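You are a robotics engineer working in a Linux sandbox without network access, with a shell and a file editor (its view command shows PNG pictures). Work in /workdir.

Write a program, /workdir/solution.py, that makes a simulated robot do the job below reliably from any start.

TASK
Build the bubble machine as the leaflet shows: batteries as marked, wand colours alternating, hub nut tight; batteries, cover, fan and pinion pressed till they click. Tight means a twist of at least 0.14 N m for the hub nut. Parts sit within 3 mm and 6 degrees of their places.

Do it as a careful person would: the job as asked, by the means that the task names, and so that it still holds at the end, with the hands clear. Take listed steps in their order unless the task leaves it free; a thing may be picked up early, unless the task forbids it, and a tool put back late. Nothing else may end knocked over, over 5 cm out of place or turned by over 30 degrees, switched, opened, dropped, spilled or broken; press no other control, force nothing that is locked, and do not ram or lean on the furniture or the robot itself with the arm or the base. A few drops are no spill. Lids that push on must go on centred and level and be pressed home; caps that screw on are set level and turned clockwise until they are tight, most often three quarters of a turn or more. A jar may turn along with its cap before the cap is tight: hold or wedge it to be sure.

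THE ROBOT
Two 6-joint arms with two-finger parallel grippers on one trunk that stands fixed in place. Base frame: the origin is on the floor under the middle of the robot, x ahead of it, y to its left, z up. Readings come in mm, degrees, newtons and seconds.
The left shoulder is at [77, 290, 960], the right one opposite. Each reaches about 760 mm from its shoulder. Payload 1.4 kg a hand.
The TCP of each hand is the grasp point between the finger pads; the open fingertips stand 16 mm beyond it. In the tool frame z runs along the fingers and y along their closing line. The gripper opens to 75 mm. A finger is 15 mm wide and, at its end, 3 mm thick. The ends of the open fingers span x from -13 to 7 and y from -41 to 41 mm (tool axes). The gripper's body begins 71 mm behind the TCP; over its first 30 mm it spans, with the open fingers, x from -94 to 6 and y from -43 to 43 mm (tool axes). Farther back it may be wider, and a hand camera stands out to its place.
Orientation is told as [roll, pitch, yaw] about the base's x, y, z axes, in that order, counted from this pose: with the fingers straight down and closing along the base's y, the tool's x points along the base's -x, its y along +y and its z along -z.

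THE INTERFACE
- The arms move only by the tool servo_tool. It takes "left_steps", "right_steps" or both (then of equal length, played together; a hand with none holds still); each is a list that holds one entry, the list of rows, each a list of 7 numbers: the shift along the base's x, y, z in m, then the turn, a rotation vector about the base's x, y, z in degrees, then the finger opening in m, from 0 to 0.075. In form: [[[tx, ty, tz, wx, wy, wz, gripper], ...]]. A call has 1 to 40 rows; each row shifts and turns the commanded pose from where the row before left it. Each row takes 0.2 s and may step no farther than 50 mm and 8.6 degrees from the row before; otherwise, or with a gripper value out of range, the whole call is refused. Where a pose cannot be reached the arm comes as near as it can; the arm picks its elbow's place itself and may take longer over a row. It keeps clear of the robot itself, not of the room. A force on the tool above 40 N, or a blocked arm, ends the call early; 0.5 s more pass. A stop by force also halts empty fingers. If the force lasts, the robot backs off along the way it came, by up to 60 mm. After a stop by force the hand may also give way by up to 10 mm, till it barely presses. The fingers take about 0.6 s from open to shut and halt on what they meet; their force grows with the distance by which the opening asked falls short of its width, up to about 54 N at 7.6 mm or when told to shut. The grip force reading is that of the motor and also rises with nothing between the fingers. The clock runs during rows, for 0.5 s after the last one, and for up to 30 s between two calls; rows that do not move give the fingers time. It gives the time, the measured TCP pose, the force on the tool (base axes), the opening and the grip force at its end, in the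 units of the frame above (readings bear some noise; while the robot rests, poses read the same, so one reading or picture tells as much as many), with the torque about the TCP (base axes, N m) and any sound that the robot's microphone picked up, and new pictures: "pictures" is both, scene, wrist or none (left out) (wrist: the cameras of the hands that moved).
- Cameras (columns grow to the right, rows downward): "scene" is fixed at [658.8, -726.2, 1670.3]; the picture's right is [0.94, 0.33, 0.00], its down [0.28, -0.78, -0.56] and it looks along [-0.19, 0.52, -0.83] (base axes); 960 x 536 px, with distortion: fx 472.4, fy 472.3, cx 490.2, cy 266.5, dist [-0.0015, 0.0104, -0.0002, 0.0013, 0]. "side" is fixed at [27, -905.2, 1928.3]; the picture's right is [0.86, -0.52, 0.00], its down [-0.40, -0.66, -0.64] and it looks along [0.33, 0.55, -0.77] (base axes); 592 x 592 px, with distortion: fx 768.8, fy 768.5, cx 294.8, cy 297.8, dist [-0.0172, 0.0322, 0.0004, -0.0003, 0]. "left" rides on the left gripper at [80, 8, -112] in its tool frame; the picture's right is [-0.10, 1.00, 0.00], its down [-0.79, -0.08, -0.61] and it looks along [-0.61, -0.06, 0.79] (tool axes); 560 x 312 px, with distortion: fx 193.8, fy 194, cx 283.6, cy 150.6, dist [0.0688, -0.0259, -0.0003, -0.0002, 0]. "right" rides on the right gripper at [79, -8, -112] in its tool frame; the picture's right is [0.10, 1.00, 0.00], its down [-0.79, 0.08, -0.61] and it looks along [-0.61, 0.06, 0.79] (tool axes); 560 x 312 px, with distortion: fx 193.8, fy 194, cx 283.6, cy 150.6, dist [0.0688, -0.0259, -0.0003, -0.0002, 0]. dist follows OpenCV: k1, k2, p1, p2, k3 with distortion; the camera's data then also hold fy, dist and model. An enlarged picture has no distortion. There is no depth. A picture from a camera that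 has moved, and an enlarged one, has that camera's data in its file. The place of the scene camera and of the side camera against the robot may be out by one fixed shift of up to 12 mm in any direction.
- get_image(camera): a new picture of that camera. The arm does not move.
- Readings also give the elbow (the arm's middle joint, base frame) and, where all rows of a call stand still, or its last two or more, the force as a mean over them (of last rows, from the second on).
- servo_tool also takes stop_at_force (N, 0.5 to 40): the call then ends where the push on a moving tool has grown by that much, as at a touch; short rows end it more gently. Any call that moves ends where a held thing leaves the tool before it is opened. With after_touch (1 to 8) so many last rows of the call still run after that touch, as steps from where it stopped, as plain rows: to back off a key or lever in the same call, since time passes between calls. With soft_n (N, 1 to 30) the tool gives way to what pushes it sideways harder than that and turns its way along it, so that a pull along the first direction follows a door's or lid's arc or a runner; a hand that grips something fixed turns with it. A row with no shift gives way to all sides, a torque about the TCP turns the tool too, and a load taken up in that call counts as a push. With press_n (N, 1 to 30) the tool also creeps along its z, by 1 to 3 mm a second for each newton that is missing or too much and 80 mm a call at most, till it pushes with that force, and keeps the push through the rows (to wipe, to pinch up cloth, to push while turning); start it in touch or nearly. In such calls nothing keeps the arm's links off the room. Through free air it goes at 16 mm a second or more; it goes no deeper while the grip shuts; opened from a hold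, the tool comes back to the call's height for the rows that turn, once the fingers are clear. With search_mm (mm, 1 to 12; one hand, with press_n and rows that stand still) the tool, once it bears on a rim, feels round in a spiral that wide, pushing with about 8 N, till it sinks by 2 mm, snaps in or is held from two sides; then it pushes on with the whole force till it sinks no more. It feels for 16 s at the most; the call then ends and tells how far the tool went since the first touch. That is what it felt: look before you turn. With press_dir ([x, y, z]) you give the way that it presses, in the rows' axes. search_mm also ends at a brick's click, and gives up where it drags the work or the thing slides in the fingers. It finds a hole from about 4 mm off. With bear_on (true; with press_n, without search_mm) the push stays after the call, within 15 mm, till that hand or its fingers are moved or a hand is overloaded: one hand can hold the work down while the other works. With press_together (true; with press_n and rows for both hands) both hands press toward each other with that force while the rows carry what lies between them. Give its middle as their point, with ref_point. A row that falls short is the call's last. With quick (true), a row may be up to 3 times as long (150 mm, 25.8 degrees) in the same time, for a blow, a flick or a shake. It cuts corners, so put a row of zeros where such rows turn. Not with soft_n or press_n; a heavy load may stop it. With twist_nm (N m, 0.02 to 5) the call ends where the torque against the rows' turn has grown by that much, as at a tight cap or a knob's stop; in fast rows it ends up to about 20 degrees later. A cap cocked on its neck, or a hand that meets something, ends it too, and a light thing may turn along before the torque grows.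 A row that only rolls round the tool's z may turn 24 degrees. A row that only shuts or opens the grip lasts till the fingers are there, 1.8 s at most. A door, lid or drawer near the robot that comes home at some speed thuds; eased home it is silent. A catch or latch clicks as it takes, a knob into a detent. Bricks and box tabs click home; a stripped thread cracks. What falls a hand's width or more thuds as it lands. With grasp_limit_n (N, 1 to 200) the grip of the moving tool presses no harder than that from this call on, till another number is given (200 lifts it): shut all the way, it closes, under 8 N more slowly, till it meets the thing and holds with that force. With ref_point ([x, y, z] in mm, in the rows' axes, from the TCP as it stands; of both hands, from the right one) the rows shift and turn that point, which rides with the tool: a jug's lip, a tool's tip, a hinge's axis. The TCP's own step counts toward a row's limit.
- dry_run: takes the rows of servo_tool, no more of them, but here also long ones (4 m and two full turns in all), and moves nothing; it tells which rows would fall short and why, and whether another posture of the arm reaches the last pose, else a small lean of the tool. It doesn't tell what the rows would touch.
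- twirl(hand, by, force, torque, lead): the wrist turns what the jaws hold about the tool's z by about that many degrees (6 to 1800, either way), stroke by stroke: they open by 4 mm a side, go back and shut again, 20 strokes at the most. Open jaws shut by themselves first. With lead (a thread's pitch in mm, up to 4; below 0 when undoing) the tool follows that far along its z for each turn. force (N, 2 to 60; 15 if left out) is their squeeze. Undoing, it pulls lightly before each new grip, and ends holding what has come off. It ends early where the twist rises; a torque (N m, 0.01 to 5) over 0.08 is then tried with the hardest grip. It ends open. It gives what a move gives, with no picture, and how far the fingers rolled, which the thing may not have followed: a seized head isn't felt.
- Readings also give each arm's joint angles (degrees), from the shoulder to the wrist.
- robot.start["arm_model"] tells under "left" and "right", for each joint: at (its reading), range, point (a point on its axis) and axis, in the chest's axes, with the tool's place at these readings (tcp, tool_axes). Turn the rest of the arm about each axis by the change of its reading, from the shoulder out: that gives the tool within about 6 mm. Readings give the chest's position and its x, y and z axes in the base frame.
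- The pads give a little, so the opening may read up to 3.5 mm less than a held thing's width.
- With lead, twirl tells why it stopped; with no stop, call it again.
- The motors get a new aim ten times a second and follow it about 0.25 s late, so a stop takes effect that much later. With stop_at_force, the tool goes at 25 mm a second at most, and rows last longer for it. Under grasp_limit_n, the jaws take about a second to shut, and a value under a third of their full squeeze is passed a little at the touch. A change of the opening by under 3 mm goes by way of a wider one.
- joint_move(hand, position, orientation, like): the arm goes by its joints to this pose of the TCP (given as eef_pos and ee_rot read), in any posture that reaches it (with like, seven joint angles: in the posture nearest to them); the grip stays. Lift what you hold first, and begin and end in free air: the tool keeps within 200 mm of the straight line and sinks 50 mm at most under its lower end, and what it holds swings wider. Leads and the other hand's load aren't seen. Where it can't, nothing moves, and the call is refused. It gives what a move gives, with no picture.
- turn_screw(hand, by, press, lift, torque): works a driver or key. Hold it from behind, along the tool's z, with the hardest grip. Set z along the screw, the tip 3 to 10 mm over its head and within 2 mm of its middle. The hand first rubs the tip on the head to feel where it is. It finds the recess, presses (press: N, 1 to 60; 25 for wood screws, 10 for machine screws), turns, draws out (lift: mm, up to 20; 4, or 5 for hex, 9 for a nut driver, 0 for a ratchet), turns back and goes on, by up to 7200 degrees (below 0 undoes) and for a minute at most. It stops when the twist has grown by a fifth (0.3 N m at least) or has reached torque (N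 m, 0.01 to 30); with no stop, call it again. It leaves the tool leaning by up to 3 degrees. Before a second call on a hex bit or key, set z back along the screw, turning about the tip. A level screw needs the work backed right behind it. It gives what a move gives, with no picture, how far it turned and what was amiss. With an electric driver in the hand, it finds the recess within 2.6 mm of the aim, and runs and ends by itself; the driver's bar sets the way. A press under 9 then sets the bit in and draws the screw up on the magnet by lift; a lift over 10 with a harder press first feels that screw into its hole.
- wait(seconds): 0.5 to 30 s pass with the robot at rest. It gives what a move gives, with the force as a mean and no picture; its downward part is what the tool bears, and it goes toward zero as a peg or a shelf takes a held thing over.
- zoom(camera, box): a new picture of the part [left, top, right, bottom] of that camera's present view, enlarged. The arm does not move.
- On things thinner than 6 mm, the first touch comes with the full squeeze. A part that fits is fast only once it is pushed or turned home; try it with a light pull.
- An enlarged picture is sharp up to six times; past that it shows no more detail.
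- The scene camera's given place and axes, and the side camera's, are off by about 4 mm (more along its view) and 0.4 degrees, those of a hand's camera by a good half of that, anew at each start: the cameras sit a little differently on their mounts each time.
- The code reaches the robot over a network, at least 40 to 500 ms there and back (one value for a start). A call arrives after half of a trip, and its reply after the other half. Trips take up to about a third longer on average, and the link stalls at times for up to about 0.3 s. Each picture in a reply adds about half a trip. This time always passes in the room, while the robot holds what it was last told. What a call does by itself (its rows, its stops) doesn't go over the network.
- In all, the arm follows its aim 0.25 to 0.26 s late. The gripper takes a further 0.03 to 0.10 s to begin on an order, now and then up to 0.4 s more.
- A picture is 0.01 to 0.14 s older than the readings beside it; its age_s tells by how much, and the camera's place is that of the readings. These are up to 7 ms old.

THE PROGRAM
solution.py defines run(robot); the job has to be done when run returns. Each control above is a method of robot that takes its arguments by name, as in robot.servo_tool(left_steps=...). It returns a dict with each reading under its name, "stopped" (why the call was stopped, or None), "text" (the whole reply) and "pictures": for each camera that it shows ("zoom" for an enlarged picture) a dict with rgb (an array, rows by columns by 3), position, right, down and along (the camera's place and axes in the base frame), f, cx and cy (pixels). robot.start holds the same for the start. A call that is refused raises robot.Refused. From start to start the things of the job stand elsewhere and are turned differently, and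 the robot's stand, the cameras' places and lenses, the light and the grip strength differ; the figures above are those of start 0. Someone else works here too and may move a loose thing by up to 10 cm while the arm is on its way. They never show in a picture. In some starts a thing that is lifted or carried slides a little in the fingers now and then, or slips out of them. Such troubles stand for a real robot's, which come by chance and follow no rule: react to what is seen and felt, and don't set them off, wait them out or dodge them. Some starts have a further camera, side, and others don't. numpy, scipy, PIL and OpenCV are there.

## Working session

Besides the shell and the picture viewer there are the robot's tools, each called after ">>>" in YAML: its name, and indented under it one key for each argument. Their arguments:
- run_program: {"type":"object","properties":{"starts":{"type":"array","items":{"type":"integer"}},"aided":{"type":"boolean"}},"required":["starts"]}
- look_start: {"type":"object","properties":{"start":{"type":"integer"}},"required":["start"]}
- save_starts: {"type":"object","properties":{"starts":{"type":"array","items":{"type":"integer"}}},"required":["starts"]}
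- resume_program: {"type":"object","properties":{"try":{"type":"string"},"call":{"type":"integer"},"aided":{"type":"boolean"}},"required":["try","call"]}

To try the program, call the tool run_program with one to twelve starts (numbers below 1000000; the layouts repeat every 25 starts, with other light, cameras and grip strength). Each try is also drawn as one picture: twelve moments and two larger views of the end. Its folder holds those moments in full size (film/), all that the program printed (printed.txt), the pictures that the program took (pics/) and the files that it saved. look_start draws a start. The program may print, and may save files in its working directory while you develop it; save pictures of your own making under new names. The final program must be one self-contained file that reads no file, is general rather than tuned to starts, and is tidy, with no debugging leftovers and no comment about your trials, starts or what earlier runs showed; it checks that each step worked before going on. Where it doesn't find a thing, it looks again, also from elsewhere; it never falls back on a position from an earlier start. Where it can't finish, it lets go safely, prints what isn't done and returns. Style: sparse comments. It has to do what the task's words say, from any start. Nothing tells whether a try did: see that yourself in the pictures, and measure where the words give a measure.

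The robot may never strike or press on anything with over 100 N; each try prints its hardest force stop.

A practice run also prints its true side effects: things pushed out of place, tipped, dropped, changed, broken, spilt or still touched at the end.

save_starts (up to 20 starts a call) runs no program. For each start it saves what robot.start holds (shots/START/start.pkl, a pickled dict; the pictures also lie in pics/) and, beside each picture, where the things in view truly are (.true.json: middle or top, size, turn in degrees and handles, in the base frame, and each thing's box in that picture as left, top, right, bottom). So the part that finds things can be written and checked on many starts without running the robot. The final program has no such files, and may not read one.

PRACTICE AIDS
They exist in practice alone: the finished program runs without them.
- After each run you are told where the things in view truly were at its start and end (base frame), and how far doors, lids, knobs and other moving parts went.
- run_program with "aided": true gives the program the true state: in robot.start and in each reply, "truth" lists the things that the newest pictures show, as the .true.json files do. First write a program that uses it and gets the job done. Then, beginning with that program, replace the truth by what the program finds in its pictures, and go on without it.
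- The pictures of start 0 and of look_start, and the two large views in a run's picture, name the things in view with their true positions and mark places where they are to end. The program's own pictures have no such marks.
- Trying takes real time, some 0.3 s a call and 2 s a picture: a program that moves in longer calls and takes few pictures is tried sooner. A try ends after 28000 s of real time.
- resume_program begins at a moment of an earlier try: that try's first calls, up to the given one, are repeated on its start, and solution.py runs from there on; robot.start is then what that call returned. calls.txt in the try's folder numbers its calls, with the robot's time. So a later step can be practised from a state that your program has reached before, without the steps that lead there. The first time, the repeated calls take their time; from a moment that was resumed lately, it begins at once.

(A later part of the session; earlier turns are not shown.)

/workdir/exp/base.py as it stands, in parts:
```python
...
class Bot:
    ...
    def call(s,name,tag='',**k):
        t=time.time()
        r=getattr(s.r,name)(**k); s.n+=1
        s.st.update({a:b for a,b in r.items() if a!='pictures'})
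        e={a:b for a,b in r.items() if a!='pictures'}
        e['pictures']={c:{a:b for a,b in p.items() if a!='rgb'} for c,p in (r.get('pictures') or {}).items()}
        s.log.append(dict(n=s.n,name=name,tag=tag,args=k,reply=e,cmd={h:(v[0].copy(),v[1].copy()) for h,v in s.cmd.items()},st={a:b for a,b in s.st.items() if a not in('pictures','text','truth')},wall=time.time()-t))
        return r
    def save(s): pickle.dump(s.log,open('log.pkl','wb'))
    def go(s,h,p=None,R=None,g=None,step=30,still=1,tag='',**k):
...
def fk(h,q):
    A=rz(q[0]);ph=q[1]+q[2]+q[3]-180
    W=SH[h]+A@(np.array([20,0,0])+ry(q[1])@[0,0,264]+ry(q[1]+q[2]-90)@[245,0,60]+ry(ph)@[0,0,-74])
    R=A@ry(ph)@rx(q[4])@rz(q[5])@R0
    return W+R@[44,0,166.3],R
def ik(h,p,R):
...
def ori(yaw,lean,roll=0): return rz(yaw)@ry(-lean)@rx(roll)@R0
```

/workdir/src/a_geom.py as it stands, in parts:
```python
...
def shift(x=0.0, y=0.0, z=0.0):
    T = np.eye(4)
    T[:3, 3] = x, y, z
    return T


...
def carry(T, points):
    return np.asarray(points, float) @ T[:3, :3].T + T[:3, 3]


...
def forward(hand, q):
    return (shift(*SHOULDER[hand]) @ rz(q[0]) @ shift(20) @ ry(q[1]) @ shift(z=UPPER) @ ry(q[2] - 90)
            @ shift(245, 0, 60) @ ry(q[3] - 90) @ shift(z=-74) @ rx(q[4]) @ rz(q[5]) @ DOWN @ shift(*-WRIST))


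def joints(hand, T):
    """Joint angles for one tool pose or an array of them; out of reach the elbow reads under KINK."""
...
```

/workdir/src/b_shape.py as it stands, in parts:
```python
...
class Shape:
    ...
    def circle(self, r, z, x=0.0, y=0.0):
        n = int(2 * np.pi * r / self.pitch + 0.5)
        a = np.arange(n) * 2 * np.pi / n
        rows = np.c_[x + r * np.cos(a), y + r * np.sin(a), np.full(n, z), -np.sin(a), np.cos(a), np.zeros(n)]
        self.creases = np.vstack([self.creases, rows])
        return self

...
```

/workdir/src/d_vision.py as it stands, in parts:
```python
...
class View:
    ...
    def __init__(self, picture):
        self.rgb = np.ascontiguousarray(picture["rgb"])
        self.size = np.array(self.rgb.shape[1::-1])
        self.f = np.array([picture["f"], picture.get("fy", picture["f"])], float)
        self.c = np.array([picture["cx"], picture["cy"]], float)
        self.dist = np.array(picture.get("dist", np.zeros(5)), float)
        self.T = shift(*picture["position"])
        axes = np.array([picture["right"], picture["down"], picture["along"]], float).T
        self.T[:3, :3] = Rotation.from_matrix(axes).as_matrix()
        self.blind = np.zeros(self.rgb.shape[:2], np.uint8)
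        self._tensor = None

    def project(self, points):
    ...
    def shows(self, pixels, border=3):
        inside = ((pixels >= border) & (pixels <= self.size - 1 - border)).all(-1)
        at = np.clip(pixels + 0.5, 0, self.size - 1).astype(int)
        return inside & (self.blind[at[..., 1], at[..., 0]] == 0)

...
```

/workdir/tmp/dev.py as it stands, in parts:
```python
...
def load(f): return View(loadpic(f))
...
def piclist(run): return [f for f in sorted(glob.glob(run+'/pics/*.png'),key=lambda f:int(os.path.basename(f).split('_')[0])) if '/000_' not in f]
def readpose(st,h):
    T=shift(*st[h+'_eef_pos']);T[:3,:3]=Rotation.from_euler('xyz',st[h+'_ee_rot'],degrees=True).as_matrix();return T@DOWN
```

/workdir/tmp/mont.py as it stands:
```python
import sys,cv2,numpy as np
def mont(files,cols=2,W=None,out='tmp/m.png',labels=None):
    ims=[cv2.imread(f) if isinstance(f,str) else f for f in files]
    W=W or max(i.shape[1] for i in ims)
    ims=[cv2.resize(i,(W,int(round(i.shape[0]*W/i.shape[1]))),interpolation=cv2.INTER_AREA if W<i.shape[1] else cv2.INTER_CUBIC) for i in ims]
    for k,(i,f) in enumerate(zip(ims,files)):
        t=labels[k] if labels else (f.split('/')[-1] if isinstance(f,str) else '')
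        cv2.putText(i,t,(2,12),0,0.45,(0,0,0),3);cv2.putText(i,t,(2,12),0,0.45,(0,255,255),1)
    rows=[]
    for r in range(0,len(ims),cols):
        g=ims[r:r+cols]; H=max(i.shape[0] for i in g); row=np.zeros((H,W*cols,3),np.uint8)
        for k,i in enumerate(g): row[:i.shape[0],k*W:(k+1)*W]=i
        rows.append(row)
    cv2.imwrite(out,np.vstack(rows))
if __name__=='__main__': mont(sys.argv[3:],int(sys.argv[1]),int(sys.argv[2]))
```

View /workdir/tmp/m.png

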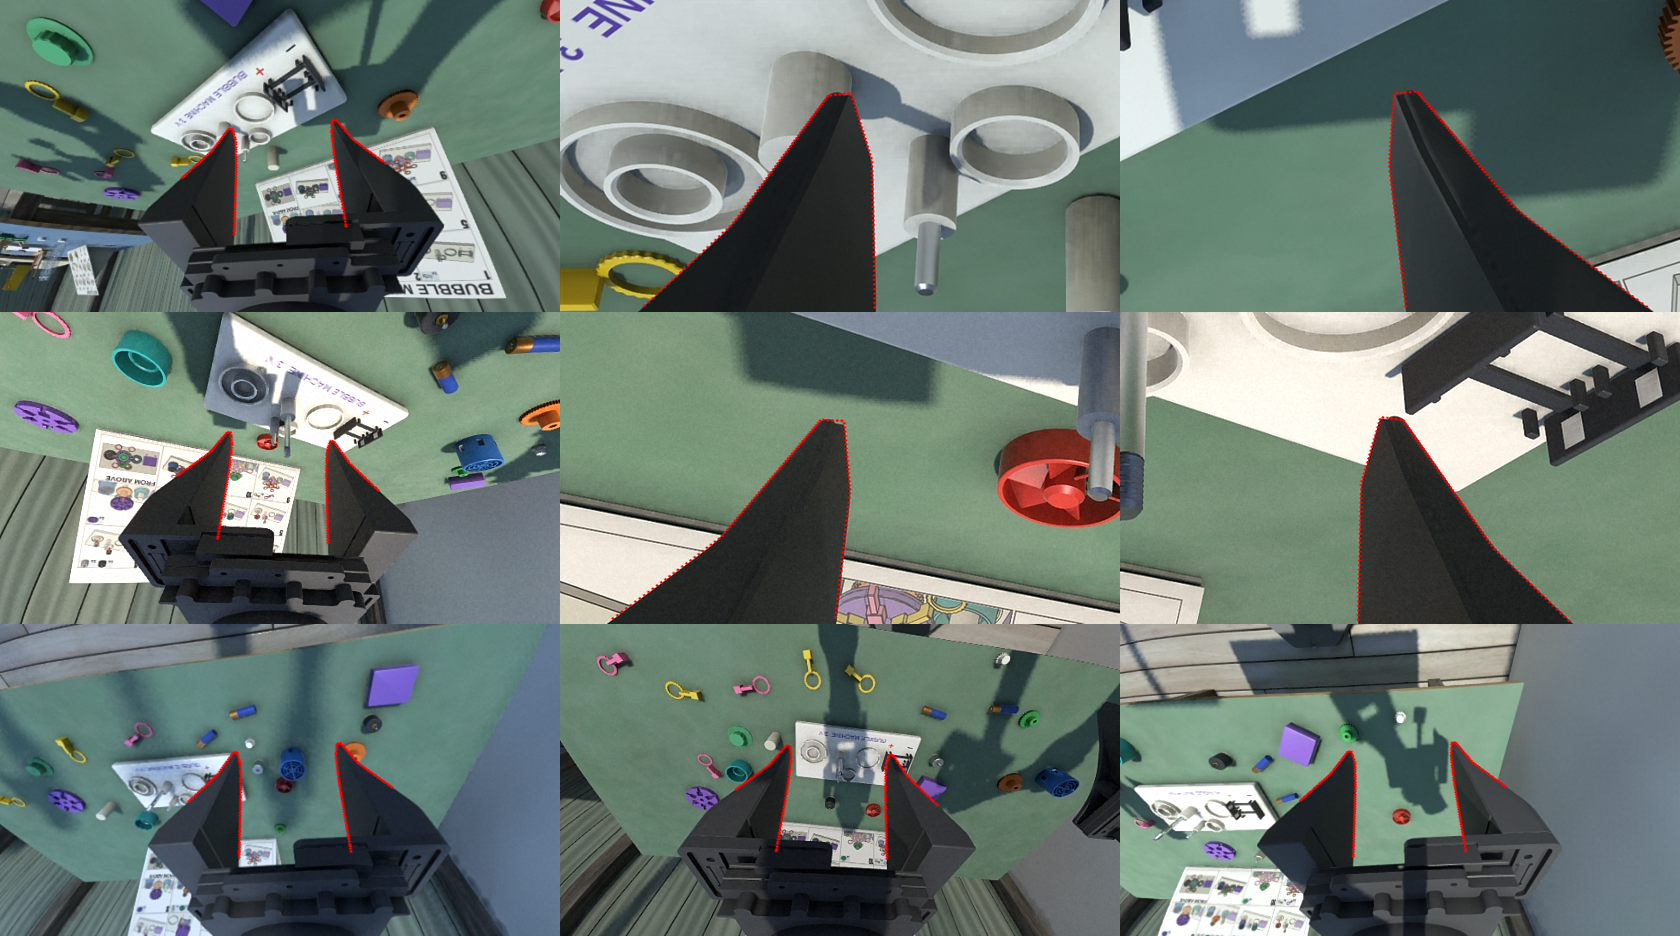

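```bash
cd /workdir; cat > tmp/f3.py <<'E'
exec(open('tmp/dev.py').read())
def reg(w,z):
    k=z.f[0]/w.f[0]
    uu=np.mgrid[:w.size[1],:w.size[0]][::-1].reshape(2,-1).T.astype(float)
    K=np.array([[w.f[0],0,w.c[0]],[0,w.f[1],w.c[1]],[0,0,1]])
    n=cv2.undistortPoints(uu[:,None],K,w.dist)[:,0];P=carry(w.T,np.c_[n,np.ones(len(n))]*1e5)
    m=z.project(P).reshape(w.size[1],w.size[0],2).astype(np.float32)
    zi=cv2.remap(cv2.GaussianBlur(z.rgb.mean(2).astype(np.float32),(0,0),k*.7),m,None,1);mask=z.shows(m,12).astype(np.uint8)
    cc,W=cv2.findTransformECC(w.rgb.mean(2).astype(np.float32),zi,np.eye(2,3,dtype=np.float32),cv2.MOTION_AFFINE,(3,60,1e-6),mask,1)
    c=np.array(np.nonzero(mask)).mean(1)[::-1]
    print('k %.1f'%k,'at',c,'shift',W@np.r_[c,1]-c,'scale',(np.diag(W)-1)*100,'cc %.3f'%cc,z.c,z.size,gap(w.T,z.T))
PL=piclist('runs/005_start18')
for i in range(0,34,4): reg(load(PL[i]),load(PL[i+1]))
for run in ('runs/006_start0','runs/006_start18'):
    PL=piclist(run)
    for i in (36,79):
        for j in (1,2): reg(load(PL[i]),load(PL[i+j]))
E
python3 tmp/f3.py; cat runs/006_start18/pics/107_zoom.json; cat runs/006_start18/pics/106_right.json
```

```text
k 3.5 at [286.36 128.41] shift [0.22 0.34] scale [-0.26  0.07] cc 0.992 [270.2 231.2] [560 312] [ 0.    0.    0.1   0.01  0.01 -0.  ]
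k 3.4 at [287.02 130.99] shift [0.2  0.17] scale [0.11 0.59] cc 0.994 [268.5 221.8] [560 312] [-0.1   0.    0.   -0.    0.02 -0.  ]
k 3.8 at [284.84 117.93] shift [0.25 0.21] scale [ 0.05 -0.3 ] cc 0.994 [274.7 275.4] [560 312] [ 0.   -0.1  -0.1   0.    0.02 -0.01]
k 3.6 at [286.52 124.41] shift [0.16 0.21] scale [-0.06  0.55] cc 0.871 [269.7 248.8] [560 312] [ 0.    0.   -0.1   0.   -0.01  0.  ]
k 3.5 at [278.94 129.47] shift [0.18 0.54] scale [-0.29 -0.05] cc 0.983 [295.1 227.7] [560 312] [ 0.1  -0.1   0.   -0.    0.   -0.03]
k 3.4 at [279.32 129.9 ] shift [0.28 0.27] scale [-0.01  0.2 ] cc 0.990 [293.4 225.2] [560 312] [ 0.    0.    0.   -0.    0.01 -0.  ]
k 3.6 at [277.43 125.4 ] shift [0.29 0.26] scale [-0.1   0.21] cc 0.990 [301.1 245.3] [560 312] [ 0.  -0.1  0.   0.  -0.  -0. ]
k 4.3 at [280.34  83.44] shift [ 0.23 -1.14] scale [0.   1.21] cc 0.986 [292.8 444.6] [560 312] [ 0.9   0.1   0.9   0.1  -0.28  0.  ]
k 3.7 at [279.42 121.81] shift [0.23 0.67] scale [0.19 0.34] cc 0.974 [294.4 259.1] [560 312] [ 0.    0.    0.   -0.01  0.02 -0.  ]
k 6.0 at [229.17 138.73] shift [0.41 0.26] scale [ 0.38 -0.13] cc 0.978 [600.2 225.4] [560 312] [ 0.   -0.1   0.   -0.01 -0.01 -0.  ]
k 6.0 at [333.72 129.68] shift [0.44 0.36] scale [0.32 1.39] cc 0.994 [-16.5 279.3] [560 312] [ 0.   -0.1   0.1  -0.01 -0.02 -0.01]
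k 6.0 at [228.31 129.64] shift [0.22 0.46] scale [0.85 0.26] cc 0.987 [606.7 279.3] [560 312] [ 0.    0.1   0.1   0.01 -0.02  0.01]
k 6.0 at [332.96 138.96] shift [0.34 0.24] scale [-0.32 -0.24] cc 0.978 [-10.1 225.4] [560 312] [ 0.    0.2   0.1   0.02 -0.03  0.01]
k 6.0 at [233.36 138.58] shift [0.4  0.22] scale [ 0.16 -0.69] cc 0.989 [576.8 225.4] [560 312] [ 0.  0.  0. -0. -0. -0.]
k 6.0 at [338.63 129.58] shift [0.36 0.27] scale [0.6  0.39] cc 0.989 [-45.8 279.3] [560 312] [ 0.    0.    0.   -0.01 -0.   -0.  ]
k 6.0 at [229.34 127.56] shift [0.26 0.48] scale [ 0.06 -0.57] cc 0.976 [600.9 291.1] [560 312] [ 0.   0.   0.1  0.  -0.   0. ]
k 6.0 at [333.72 136.64] shift [0.29 0.32] scale [0.88 0.15] cc 0.967 [-16.  237.3] [560 312] [ 0.    0.    0.1   0.   -0.01  0.  ]
{"position": [339.5, -235.6, 954.2], "right": [-0.5024, 0.8638, -0.037], "down": [0.4289, 0.2861, 0.8569], "along": [0.7508, 0.4146, -0.5142], "f": 1167.6, "cx": 600.9, "cy": 291.1, "age_s": 0.031}{"position": [339.5, -235.6, 954.1], "right": [-0.5024, 0.8638, -0.037], "down": [0.4289, 0.2861, 0.8568], "along": [0.7508, 0.4146, -0.5142], "f": 193.8, "cx": 283.6, "cy": 150.6, "fy": 194.0, "dist": [0.0688, -0.0259, -0.0003, -0.0002, 0], "model": "radial", "age_s": 0.021}
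```

```bash
cd /workdir; python3 - <<'E'
s=open('src/d_vision.py').read()
s=s.replace('self.c = np.array([picture["cx"], picture["cy"]], float)','self.c = np.array([picture["cx"], picture["cy"]], float) - 0.5')
open('src/d_vision.py','w').write(s)
E
cat > exp/e5.py <<'E'
def run(robot):
    b=Bot(robot); rng=np.random.default_rng(0); t0=time.time()
    try:
        h='right';b.go('left',[230,460,980],ori(40,0))
        p=np.array([520,-150,880.]);R=ori(15,20);q0=ik(h,p,R)
        b.go(h,p+[0,0,30],R);b.go(h,p,R,tag='start')
        q=q0.copy();k=np.array([.08,.2,.2,.12,.08,.08])
        for s in [1]*10+[-1]*20+[1]*15:
            q=q+s*k;b.go(h,*fk(h,q),still=0,tag='all')
        b.call('wait',seconds=3,tag='wait')
        for j in (0,4,3):
            for s in [-1]*12+[1]*12:
                q[j]+=s*k[j];b.go(h,*fk(h,q),still=0,tag='j%d'%j)
        for i in range(12):
            d=np.r_[rng.uniform(-1.5,1.5,2),0];st=30 if i<6 else 3
            b.go(h,p+[0,-12,25],R,still=0,tag='back');b.go(h,p+d,R,still=0,step=st,tag='re');b.call('wait',seconds=1,tag='rew')
    finally: b.save(); print(t0,time.time())
E
cat exp/base.py exp/e5.py > solution.py; python3 tmp/f2.py
```

```text
y4=17.17(0.09) y3=9.58(0.08) y2=6.97(0.08) z2=-11.65(0.26) y1=2.55(0.06) y0=0.09(0.06) xa=-4.28(0.20) xb=-16.86(0.38) zb=2.03(0.52) yc=1.94(0.10) zc=-36.76(0.63) scores [0.85 0.79 0.81 0.87 0.68 0.75 0.77 0.81 0.75 0.78 0.73 0.78 0.64 0.68 0.69 0.79 0.61 0.79 0.73 0.71 0.86 0.84 0.7  0.76 0.68 0.73 0.71 0.68 0.67 0.76 0.8  0.74 0.76
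 0.74 0.63 0.71 0.68 0.63 0.76 0.77 0.66 0.79 0.79 0.76]
[[ 0.6   0.28 -0.08  0.13 -0.03 -0.15]
 [ 4.24  0.86 -3.14  0.22  0.09  0.12]
 [ 1.12  1.46  3.81  0.26  0.1   0.01]
 [-2.05  2.1   1.09  0.23 -0.03 -0.22]]
[[-0.01  1.01 -0.32 -0.09 -0.12 -0.19]
 [ 3.68 -0.17 -3.45  0.04  0.08 -0.01]] [[ 1.11  1.5   2.07 -0.02 -0.03  0.  ]
 [-1.36  2.1   0.18  0.02 -0.05 -0.17]]
[ 0.    0.11 -0.63 -0.02 -0.05 -0.06] [-0.31  1.41 -1.35 -0.05  0.01  0.05] [1.77 1.67 2.46 0.06 0.06 0.13]
[[  78.03    8.26 -111.34]
 [  80.37   -7.46 -112.6 ]
 [  79.12    9.6  -111.44]
 [  80.56   -8.6  -112.85]
 [  80.12    6.63 -111.58]
 [  78.68   -7.53 -112.49]
 [  79.64    6.13 -111.08]
 [  78.62   -6.98 -112.72]
 [  80.78    9.18 -111.23]
 [  79.42   -8.83 -112.79]
 [  79.72    9.07 -111.54]
 [  80.17   -8.21 -112.69]]
```

>>> run_program:
  starts: [0,18,12,25,43,37]

```text
start 0: the program ran to its end; ended at 208 s after 157 calls; force stops 0; side effects: none; picture: runs/007_start0/film.png
truly, at the start (base frame, mm): fan motor middle [538.0, 308.0, 757.0], turned 26.0 degrees; gear motor middle [400.0, 407.0, 758.0], turned -33.0 degrees; fan duct middle [698.0, 410.0, 765.0], turned 31.0 degrees; small gear middle [353.0, 261.0, 749.0], turned -116.0 degrees; large gear middle [658.0, 140.0, 753.0], turned 170.0 degrees; wick holder middle [657.0, -325.0, 755.0], turned -137.0 degrees; foam wick middle [632.0, -85.0, 763.0], turned -7.0 degrees; wand hub middle [535.0, -542.0, 745.0], turned 106.0 degrees; yellow bubble wand middle [352.0, -217.0, 748.0], turned 166.0 degrees; pink bubble wand middle [464.0, -425.0, 748.0], turned -90.0 degrees; yellow bubble wand middle [546.0, -245.0, 748.0], turned 48.0 degrees; pink bubble wand middle [373.0, -486.0, 748.0],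 turned -25.0 degrees; yellow bubble wand middle [454.0, -323.0, 748.0], turned 82.0 degrees; pink bubble wand middle [710.0, -434.0, 748.0], turned -80.0 degrees; battery middle [455.0, 203.0, 747.0], turned -90.0 degrees; battery middle [373.0, 176.0, 747.0], turned -111.0 degrees
truly, at the end (base frame, mm): fan motor middle [538.0, 308.0, 757.0], turned 26.0 degrees; gear motor middle [400.0, 407.0, 758.0], turned -33.0 degrees; fan duct middle [698.0, 410.0, 765.0], turned 31.0 degrees; small gear middle [353.0, 261.0, 749.0], turned -116.0 degrees; large gear middle [658.0, 140.0, 753.0], turned 170.0 degrees; wick holder middle [657.0, -325.0, 755.0], turned -137.0 degrees; foam wick middle [632.0, -85.0, 763.0], turned -7.0 degrees; wand hub middle [535.0, -542.0, 745.0], turned 106.0 degrees; yellow bubble wand middle [352.0, -217.0, 748.0], turned 166.0 degrees; pink bubble wand middle [464.0, -425.0, 748.0], turned -90.0 degrees; yellow bubble wand middle [546.0, -245.0, 748.0], turned 48.0 degrees; pink bubble wand middle [373.0, -486.0, 748.0], turned -25.0 degrees; yellow bubble wand middle [454.0, -323.0, 748.0], turned 82.0 degrees; pink bubble wand middle [710.0, -434.0, 748.0], turned -80.0 degrees; battery middle [455.0, 203.0, 747.0], turned -90.0 degrees; battery middle [373.0, 176.0, 747.0], turned -111.0 degrees
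1797992580.668233 1797992751.1556811

start 18: the program ran to its end; ended at 165 s after 157 calls; force stops 0; side effects: none; picture: runs/007_start18/film.png
truly, at the start (base frame, mm): fan motor middle [340.0, 289.0, 757.0], turned -110.0 degrees; gear motor middle [358.0, -70.0, 758.0], turned -85.0 degrees; fan duct middle [451.0, 230.0, 765.0], turned 174.0 degrees; small gear middle [521.0, 347.0, 749.0], turned -59.0 degrees; large gear middle [359.0, 218.0, 753.0], turned 56.0 degrees; wick holder middle [540.0, -298.0, 755.0], turned -62.0 degrees; foam wick middle [535.0, -550.0, 763.0], turned 42.0 degrees; wand hub middle [772.0, -461.0, 745.0], turned 167.0 degrees; yellow bubble wand middle [377.0, -547.0, 748.0], turned -87.0 degrees; pink bubble wand middle [444.0, -396.0, 748.0], turned -36.0 degrees; yellow bubble wand middle [386.0, -303.0, 748.0], turned -93.0 degrees; pink bubble wand middle [605.0, -498.0, 748.0], turned 60.0 degrees; yellow bubble wand middle [366.0, -473.0, 748.0], turned 165.0 degrees; pink bubble wand middle [543.0, -398.0, 748.0], turned 58.0 degrees; battery middle [394.0, 21.0, 747.0], turned -104.0 degrees; battery middle [328.0, 53.0, 747.0], turned -55.0 degrees
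truly, at the end (base frame, mm): fan motor middle [340.0, 289.0, 757.0], turned -110.0 degrees; gear motor middle [358.0, -70.0, 758.0], turned -85.0 degrees; fan duct middle [451.0, 230.0, 765.0], turned 174.0 degrees; small gear middle [521.0, 347.0, 749.0], turned -59.0 degrees; large gear middle [359.0, 218.0, 753.0], turned 56.0 degrees; wick holder middle [540.0, -298.0, 755.0], turned -62.0 degrees; foam wick middle [535.0, -550.0, 763.0], turned 42.0 degrees; wand hub middle [772.0, -461.0, 745.0], turned 167.0 degrees; yellow bubble wand middle [377.0, -547.0, 748.0], turned -87.0 degrees; pink bubble wand middle [444.0, -396.0, 748.0], turned -36.0 degrees; yellow bubble wand middle [386.0, -303.0, 748.0], turned -93.0 degrees; pink bubble wand middle [605.0, -498.0, 748.0], turned 60.0 degrees; yellow bubble wand middle [366.0, -473.0, 748.0], turned 165.0 degrees; pink bubble wand middle [543.0, -398.0, 748.0], turned 58.0 degrees; battery middle [394.0, 21.0, 747.0], turned -104.0 degrees; battery middle [328.0, 53.0, 747.0], turned -55.0 degrees
1797992581.2701538 1797992722.5798335

start 12: the program ran to its end; ended at 160 s after 157 calls; force stops 0; side effects: none; picture: runs/007_start12/film.png
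truly, at the start (base frame, mm): fan motor middle [461.0, 230.0, 757.0], turned -144.0 degrees; gear motor middle [559.0, 344.0, 758.0], turned -30.0 degrees; fan duct middle [697.0, -23.0, 765.0], turned 174.0 degrees; small gear middle [468.0, 438.0, 749.0], turned -70.0 degrees; large gear middle [545.0, 437.0, 753.0], turned 15.0 degrees; wick holder middle [354.0, -127.0, 755.0], turned -38.0 degrees; foam wick middle [538.0, -295.0, 763.0], turned 94.0 degrees; wand hub middle [681.0, -135.0, 745.0], turned 85.0 degrees; yellow bubble wand middle [352.0, -240.0, 748.0], turned 61.0 degrees; pink bubble wand middle [333.0, -419.0, 748.0], turned -81.0 degrees; yellow bubble wand middle [542.0, -464.0, 748.0], turned 107.0 degrees; pink bubble wand middle [396.0, -339.0, 748.0], turned 19.0 degrees; yellow bubble wand middle [734.0, -453.0, 748.0], turned 123.0 degrees; pink bubble wand middle [483.0, -582.0, 748.0], turned -69.0 degrees; battery middle [327.0, 73.0, 747.0], turned -110.0 degrees; battery middle [422.0, 165.0, 747.0], turned -114.0 degrees
truly, at the end (base frame, mm): fan motor middle [461.0, 230.0, 757.0], turned -144.0 degrees; gear motor middle [559.0, 344.0, 758.0], turned -30.0 degrees; fan duct middle [697.0, -23.0, 765.0], turned 174.0 degrees; small gear middle [468.0, 438.0, 749.0], turned -70.0 degrees; large gear middle [545.0, 437.0, 753.0], turned 15.0 degrees; wick holder middle [354.0, -127.0, 755.0], turned -38.0 degrees; foam wick middle [538.0, -295.0, 763.0], turned 94.0 degrees; wand hub middle [681.0, -135.0, 745.0], turned 85.0 degrees; yellow bubble wand middle [352.0, -240.0, 748.0], turned 61.0 degrees; pink bubble wand middle [333.0, -419.0, 748.0], turned -81.0 degrees; yellow bubble wand middle [542.0, -464.0,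 748.0], turned 107.0 degrees; pink bubble wand middle [396.0, -339.0, 748.0], turned 19.0 degrees; yellow bubble wand middle [734.0, -453.0, 748.0], turned 123.0 degrees; pink bubble wand middle [483.0, -582.0, 748.0], turned -69.0 degrees; battery middle [327.0, 73.0, 747.0], turned -110.0 degrees; battery middle [422.0, 165.0, 747.0], turned -114.0 degrees
1797992609.4922128 1797992743.5016713

start 25: the program ran to its end; ended at 196 s after 157 calls; force stops 0; side effects: none; picture: runs/007_start25/film.png
truly, at the start (base frame, mm): fan motor middle [539.0, 308.0, 757.0], turned 25.0 degrees; gear motor middle [400.0, 407.0, 758.0], turned -33.0 degrees; fan duct middle [698.0, 410.0, 765.0], turned 31.0 degrees; small gear middle [353.0, 260.0, 749.0], turned -116.0 degrees; large gear middle [658.0, 140.0, 753.0], turned 170.0 degrees; wick holder middle [657.0, -325.0, 755.0], turned -137.0 degrees; foam wick middle [632.0, -85.0, 763.0], turned -8.0 degrees; wand hub middle [534.0, -542.0, 745.0], turned 106.0 degrees; yellow bubble wand middle [352.0, -217.0, 748.0], turned 166.0 degrees; pink bubble wand middle [464.0, -426.0, 748.0], turned -90.0 degrees; yellow bubble wand middle [546.0, -245.0, 748.0], turned 48.0 degrees; pink bubble wand middle [373.0, -486.0, 748.0], turned -25.0 degrees; yellow bubble wand middle [454.0, -323.0, 748.0], turned 82.0 degrees; pink bubble wand middle [710.0, -434.0, 748.0], turned -80.0 degrees; battery middle [455.0, 203.0, 747.0], turned -90.0 degrees; battery middle [373.0, 176.0, 747.0], turned -111.0 degrees
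truly, at the end (base frame, mm): fan motor middle [539.0, 308.0, 757.0], turned 25.0 degrees; gear motor middle [400.0, 407.0, 758.0], turned -33.0 degrees; fan duct middle [698.0, 410.0, 765.0], turned 31.0 degrees; small gear middle [353.0, 260.0, 749.0], turned -116.0 degrees; large gear middle [658.0, 140.0, 753.0], turned 170.0 degrees; wick holder middle [657.0, -325.0, 755.0], turned -137.0 degrees; foam wick middle [632.0, -85.0, 763.0], turned -8.0 degrees; wand hub middle [534.0, -542.0, 745.0], turned 106.0 degrees; yellow bubble wand middle [352.0, -217.0, 748.0], turned 166.0 degrees; pink bubble wand middle [464.0, -426.0, 748.0], turned -90.0 degrees; yellow bubble wand middle [546.0, -245.0, 748.0], turned 48.0 degrees; pink bubble wand middle [373.0, -486.0, 748.0], turned -25.0 degrees; yellow bubble wand middle [454.0, -323.0, 748.0], turned 82.0 degrees; pink bubble wand middle [710.0, -434.0, 748.0], turned -80.0 degrees; battery middle [455.0, 203.0, 747.0], turned -90.0 degrees; battery middle [373.0, 176.0, 747.0], turned -111.0 degrees
1797992605.8756828 1797992761.6498427

start 43: the program ran to its end; ended at 151 s after 157 calls; force stops 0; side effects: none; picture: runs/007_start43/film.png
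truly, at the start (base frame, mm): fan motor middle [340.0, 289.0, 757.0], turned -110.0 degrees; gear motor middle [358.0, -70.0, 758.0], turned -85.0 degrees; fan duct middle [451.0, 230.0, 765.0], turned 174.0 degrees; small gear middle [521.0, 347.0, 749.0], turned -59.0 degrees; large gear middle [359.0, 218.0, 753.0], turned 56.0 degrees; wick holder middle [540.0, -298.0, 755.0], turned -62.0 degrees; foam wick middle [535.0, -550.0, 763.0], turned 42.0 degrees; wand hub middle [772.0, -461.0, 745.0], turned 167.0 degrees; yellow bubble wand middle [377.0, -547.0, 748.0], turned -87.0 degrees; pink bubble wand middle [444.0, -396.0, 748.0], turned -36.0 degrees; yellow bubble wand middle [386.0, -303.0, 748.0], turned -93.0 degrees; pink bubble wand middle [605.0, -498.0, 748.0], turned 60.0 degrees; yellow bubble wand middle [366.0, -473.0, 748.0], turned 165.0 degrees; pink bubble wand middle [543.0, -398.0, 748.0], turned 58.0 degrees; battery middle [394.0, 21.0, 747.0], turned -104.0 degrees; battery middle [328.0, 53.0, 747.0], turned -55.0 degrees
truly, at the end (base frame, mm): fan motor middle [340.0, 289.0, 757.0], turned -110.0 degrees; gear motor middle [358.0, -70.0, 758.0], turned -85.0 degrees; fan duct middle [451.0, 230.0, 765.0], turned 174.0 degrees; small gear middle [521.0, 347.0, 749.0], turned -59.0 degrees; large gear middle [359.0, 218.0, 753.0], turned 56.0 degrees; wick holder middle [540.0, -298.0, 755.0], turned -62.0 degrees; foam wick middle [535.0, -550.0, 763.0], turned 42.0 degrees; wand hub middle [772.0, -461.0, 745.0], turned 167.0 degrees; yellow bubble wand middle [377.0, -547.0, 748.0], turned -87.0 degrees; pink bubble wand middle [444.0, -396.0, 748.0], turned -36.0 degrees; yellow bubble wand middle [386.0, -303.0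, 748.0], turned -93.0 degrees; pink bubble wand middle [605.0, -498.0, 748.0], turned 60.0 degrees; yellow bubble wand middle [366.0, -473.0, 748.0], turned 165.0 degrees; pink bubble wand middle [543.0, -398.0, 748.0], turned 58.0 degrees; battery middle [394.0, 21.0, 747.0], turned -104.0 degrees; battery middle [328.0, 53.0, 747.0], turned -55.0 degrees
1797992583.8563383 1797992719.2616417

start 37: the program ran to its end; ended at 152 s after 157 calls; force stops 0; side effects: none; picture: runs/007_start37/film.png
truly, at the start (base frame, mm): fan motor middle [461.0, 230.0, 757.0], turned -144.0 degrees; gear motor middle [559.0, 344.0, 758.0], turned -30.0 degrees; fan duct middle [697.0, -24.0, 765.0], turned 174.0 degrees; small gear middle [469.0, 437.0, 749.0], turned -70.0 degrees; large gear middle [545.0, 437.0, 753.0], turned 15.0 degrees; wick holder middle [354.0, -127.0, 755.0], turned -38.0 degrees; foam wick middle [538.0, -295.0, 763.0], turned 94.0 degrees; wand hub middle [681.0, -136.0, 745.0], turned 85.0 degrees; yellow bubble wand middle [352.0, -241.0, 748.0], turned 61.0 degrees; pink bubble wand middle [332.0, -419.0, 748.0], turned -81.0 degrees; yellow bubble wand middle [541.0, -464.0, 748.0], turned 107.0 degrees; pink bubble wand middle [395.0, -339.0, 748.0], turned 19.0 degrees; yellow bubble wand middle [734.0, -453.0, 748.0], turned 123.0 degrees; pink bubble wand middle [483.0, -582.0, 748.0], turned -69.0 degrees; battery middle [327.0, 72.0, 747.0], turned -110.0 degrees; battery middle [422.0, 165.0, 747.0], turned -114.0 degrees
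truly, at the end (base frame, mm): fan motor middle [461.0, 230.0, 757.0], turned -144.0 degrees; gear motor middle [559.0, 344.0, 758.0], turned -30.0 degrees; fan duct middle [697.0, -24.0, 765.0], turned 174.0 degrees; small gear middle [469.0, 437.0, 749.0], turned -70.0 degrees; large gear middle [545.0, 437.0, 753.0], turned 15.0 degrees; wick holder middle [354.0, -127.0, 755.0], turned -38.0 degrees; foam wick middle [538.0, -295.0, 763.0], turned 94.0 degrees; wand hub middle [681.0, -136.0, 745.0], turned 85.0 degrees; yellow bubble wand middle [352.0, -241.0, 748.0], turned 61.0 degrees; pink bubble wand middle [332.0, -419.0, 748.0], turned -81.0 degrees; yellow bubble wand middle [541.0, -464.0, 748.0], turned 107.0 degrees; pink bubble wand middle [395.0, -339.0, 748.0], turned 19.0 degrees; yellow bubble wand middle [734.0, -453.0, 748.0], turned 123.0 degrees; pink bubble wand middle [483.0, -582.0, 748.0], turned -69.0 degrees; battery middle [327.0, 72.0, 747.0], turned -110.0 degrees; battery middle [422.0, 165.0, 747.0], turned -114.0 degrees
1797992583.3923879 1797992714.0139642
```

```bash
cd /workdir; cat >> tmp/dev.py <<'E'
def plot(series,size=(300,200),title=''):
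    im=np.full((size[1],size[0],3),255,np.uint8);A=np.vstack(series);lo,hi=A.min(0),A.max(0)+1e-9
    for s,c in zip(series,[(0,0,0),(0,0,255),(255,0,0),(0,150,0),(200,0,200),(0,160,200),(150,150,0)]*3):
        u=((np.array(s)-lo)/(hi-lo)*[size[0]-10,-(size[1]-24)]+[5,size[1]-5]).astype(np.int32);cv2.polylines(im,[u],False,c,1,cv2.LINE_AA)
        for x in u: cv2.circle(im,tuple(int(k) for k in x),1,c,-1)
    cv2.putText(im,f'{title} x{lo[0]:.1f}..{hi[0]:.1f} y{lo[1]:.2f}..{hi[1]:.2f}',(2,12),0,.4,(0,0,0));return im
E
cat > tmp/j1.py <<'E'
exec(open('tmp/dev.py').read())
ims=[]
for n in (0,18,12,25,43,37):
    L=pickle.load(open(f'runs/007_start{n}/log.pkl','rb'));h='right'
    def cm(e): T=shift(*e['cmd'][h][0]);T[:3,:3]=e['cmd'][h][1];return T
    S=[e for e in L if e['tag'] in('start','all','wait','j0','j4','j3')]
    C=np.array([joints(h,cm(e)) for e in S]);Q=np.array([joints(h,readpose(e['st'],h)) for e in S]);t=np.arange(len(S))
    ims+=[plot([np.c_[t,C[:,j]-C[0,j]],np.c_[t,Q[:,j]-C[0,j]]],title=f'{n} J{j+1}') for j in range(6)]
    if n in (0,18,37):
        print(np.c_[[gap(cm(e),readpose(e['st'],h))[:3] for e in L if e['tag']=='re'],[gap(cm(e),readpose(e['st'],h))[:3] for e in L if e['tag']=='rew']].T)
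mont(ims,6,300)
E
python3 tmp/j1.py
```

```text
[[ 2.99  2.08  3.16  2.48  4.17  2.85  1.03  1.31  1.51  0.5   0.62  1.29]
 [-2.11 -3.05 -3.14 -2.19 -2.31 -2.31 -1.4  -1.83 -1.02 -0.67 -1.87 -1.24]
 [10.9   5.4  11.5   9.1  11.8  10.    7.7   7.2   9.    5.1   3.7   7.8 ]
 [ 1.89  1.78  2.86  2.18  3.87  2.65  0.83  1.21  1.31  0.3   0.52  1.09]
 [-2.11 -2.85 -2.94 -1.89 -2.11 -2.11 -1.3  -1.83 -1.02 -0.57 -1.77 -1.24]
 [ 8.7   5.2  11.3   9.   11.5   9.9   7.5   7.    8.8   4.9   3.7   7.8 ]]
[[ 3.19  1.68  2.56  2.78  2.77  2.25  1.73  1.51  2.01  1.2   1.22  1.99]
 [-0.31 -0.95 -0.64 -1.89 -0.71 -1.91 -1.6  -0.63  0.08 -0.67 -0.17 -0.64]
 [11.8   6.9  10.   10.2  12.5  11.3   7.9   8.6   8.5   7.    5.9   9.  ]
 [ 2.99  1.38  1.16  2.28  2.47  0.85  1.63  1.41  1.91  1.2   1.12  1.89]
 [-0.21 -0.75 -0.74 -1.09 -0.51 -2.31 -0.4  -0.63  0.18 -0.57 -0.07 -0.54]
 [11.5   6.7   8.4  10.4  12.3   9.2   7.    8.6   8.4   6.9   5.8   8.8 ]]
[[ 3.49  2.48  4.76  2.68  3.17  5.25  1.93  2.21  2.11  1.1   1.62  2.39]
 [-2.51 -3.05 -3.44 -3.49 -1.01 -3.01 -0.6  -0.83 -0.02 -1.27 -0.07 -1.44]
 [ 6.9   2.1  10.5   6.1   8.3   8.8   7.    6.4   7.4   3.2   2.6   7.3 ]
 [ 3.29  1.88  4.56  2.48  2.97  4.65  1.83  2.11  2.01  1.    1.52  2.29]
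 [-2.41 -1.85 -3.24 -3.19 -0.81 -1.41 -0.6  -0.83 -0.02 -1.27  0.03 -1.34]
 [ 6.7   1.8  10.3   6.1   8.2   8.4   7.    6.3   7.3   3.1   2.6   7.1 ]]
```

View /workdir/tmp/m.png

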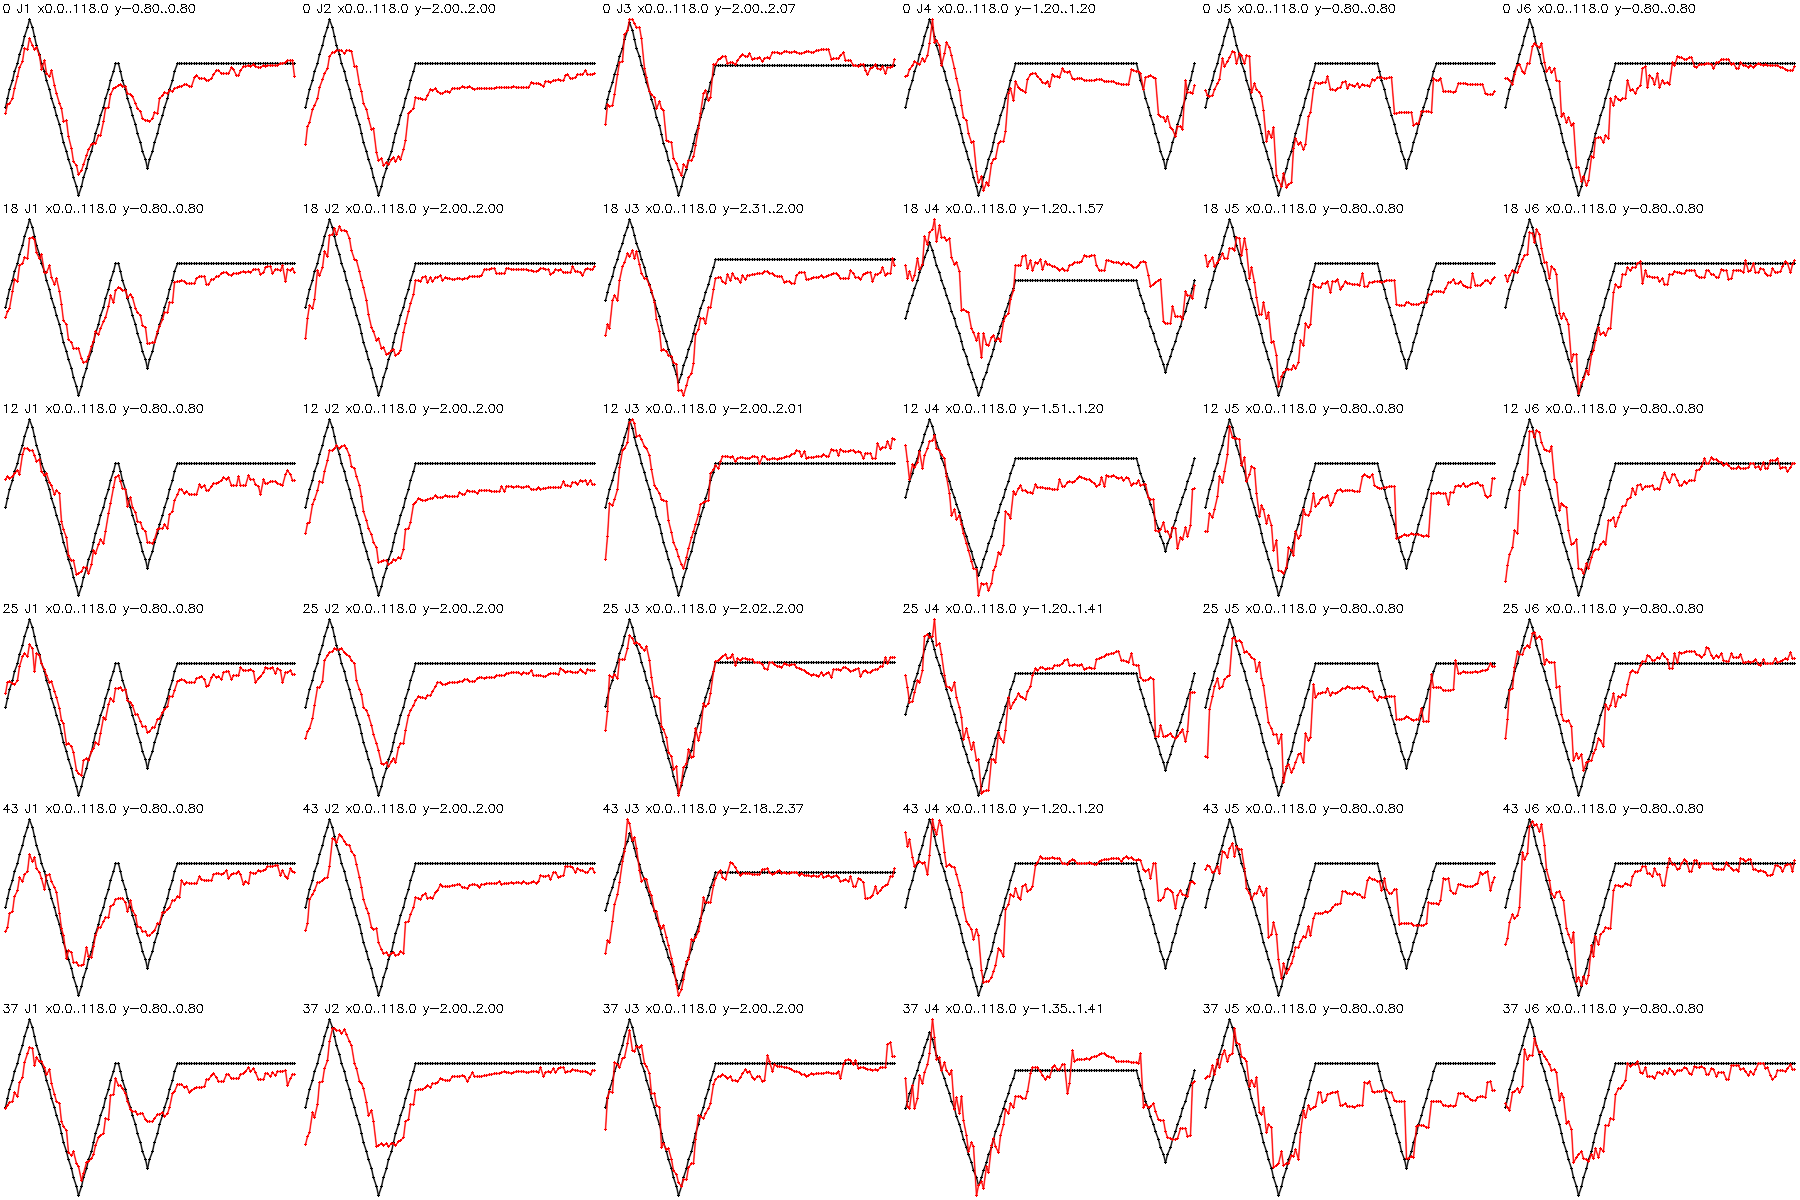

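```bash
cd /workdir; cat > tmp/j2.py <<'E'
exec(open('tmp/dev.py').read())
ims=[]
def canon(h,q):
    s=1 if h=='right' else -1
    return np.array([s*q[0],q[1],q[3],q[4],-s*(q[5]-90),-s*q[6]])
for n in (0,18,37):
    L=pickle.load(open(f'runs/007_start{n}/log.pkl','rb'));h='right'
    def cm(e): T=shift(*e['cmd'][h][0]);T[:3,:3]=e['cmd'][h][1];return T
    S=[e for e in L if e['tag'] in('start','all','wait','j0','j4','j3')]
    C=np.array([joints(h,cm(e)) for e in S]);Q=np.array([canon(h,e['st']['right_joint angles']) for e in S]);t=np.arange(len(S))
    ims+=[plot([np.c_[t,C[:,j]-C[0,j]],np.c_[t,Q[:,j]-C[0,j]]],title=f'{n} J{j+1}') for j in range(6)]
    G=np.array([gap(cm(S[0]),readpose(e['st'],h)) for e in S]);Gc=np.array([gap(cm(S[0]),cm(e)) for e in S]);Gq=np.array([gap(cm(S[0]),forward(h,q)) for q in Q])
    ims+=[plot([np.c_[t,Gc[:,j]],np.c_[t,G[:,j]],np.c_[t,Gq[:,j]]],title=f'{n} c{j}') for j in range(6)]
    print((G-Gq).std(0),(G-Gq).mean(0))
mont(ims,6,300)
E
python3 tmp/j2.py
```

```text
[0.22 0.3  0.33 0.04 0.06 0.05] [-0.09 -0.01 -0.12  0.    0.02  0.01]
[0.21 0.24 0.29 0.04 0.06 0.05] [ 0.   -0.   -0.04  0.01  0.01  0.  ]
[0.2  0.27 0.3  0.04 0.05 0.05] [ 0.02 -0.07  0.04 -0.01 -0.01  0.  ]
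```

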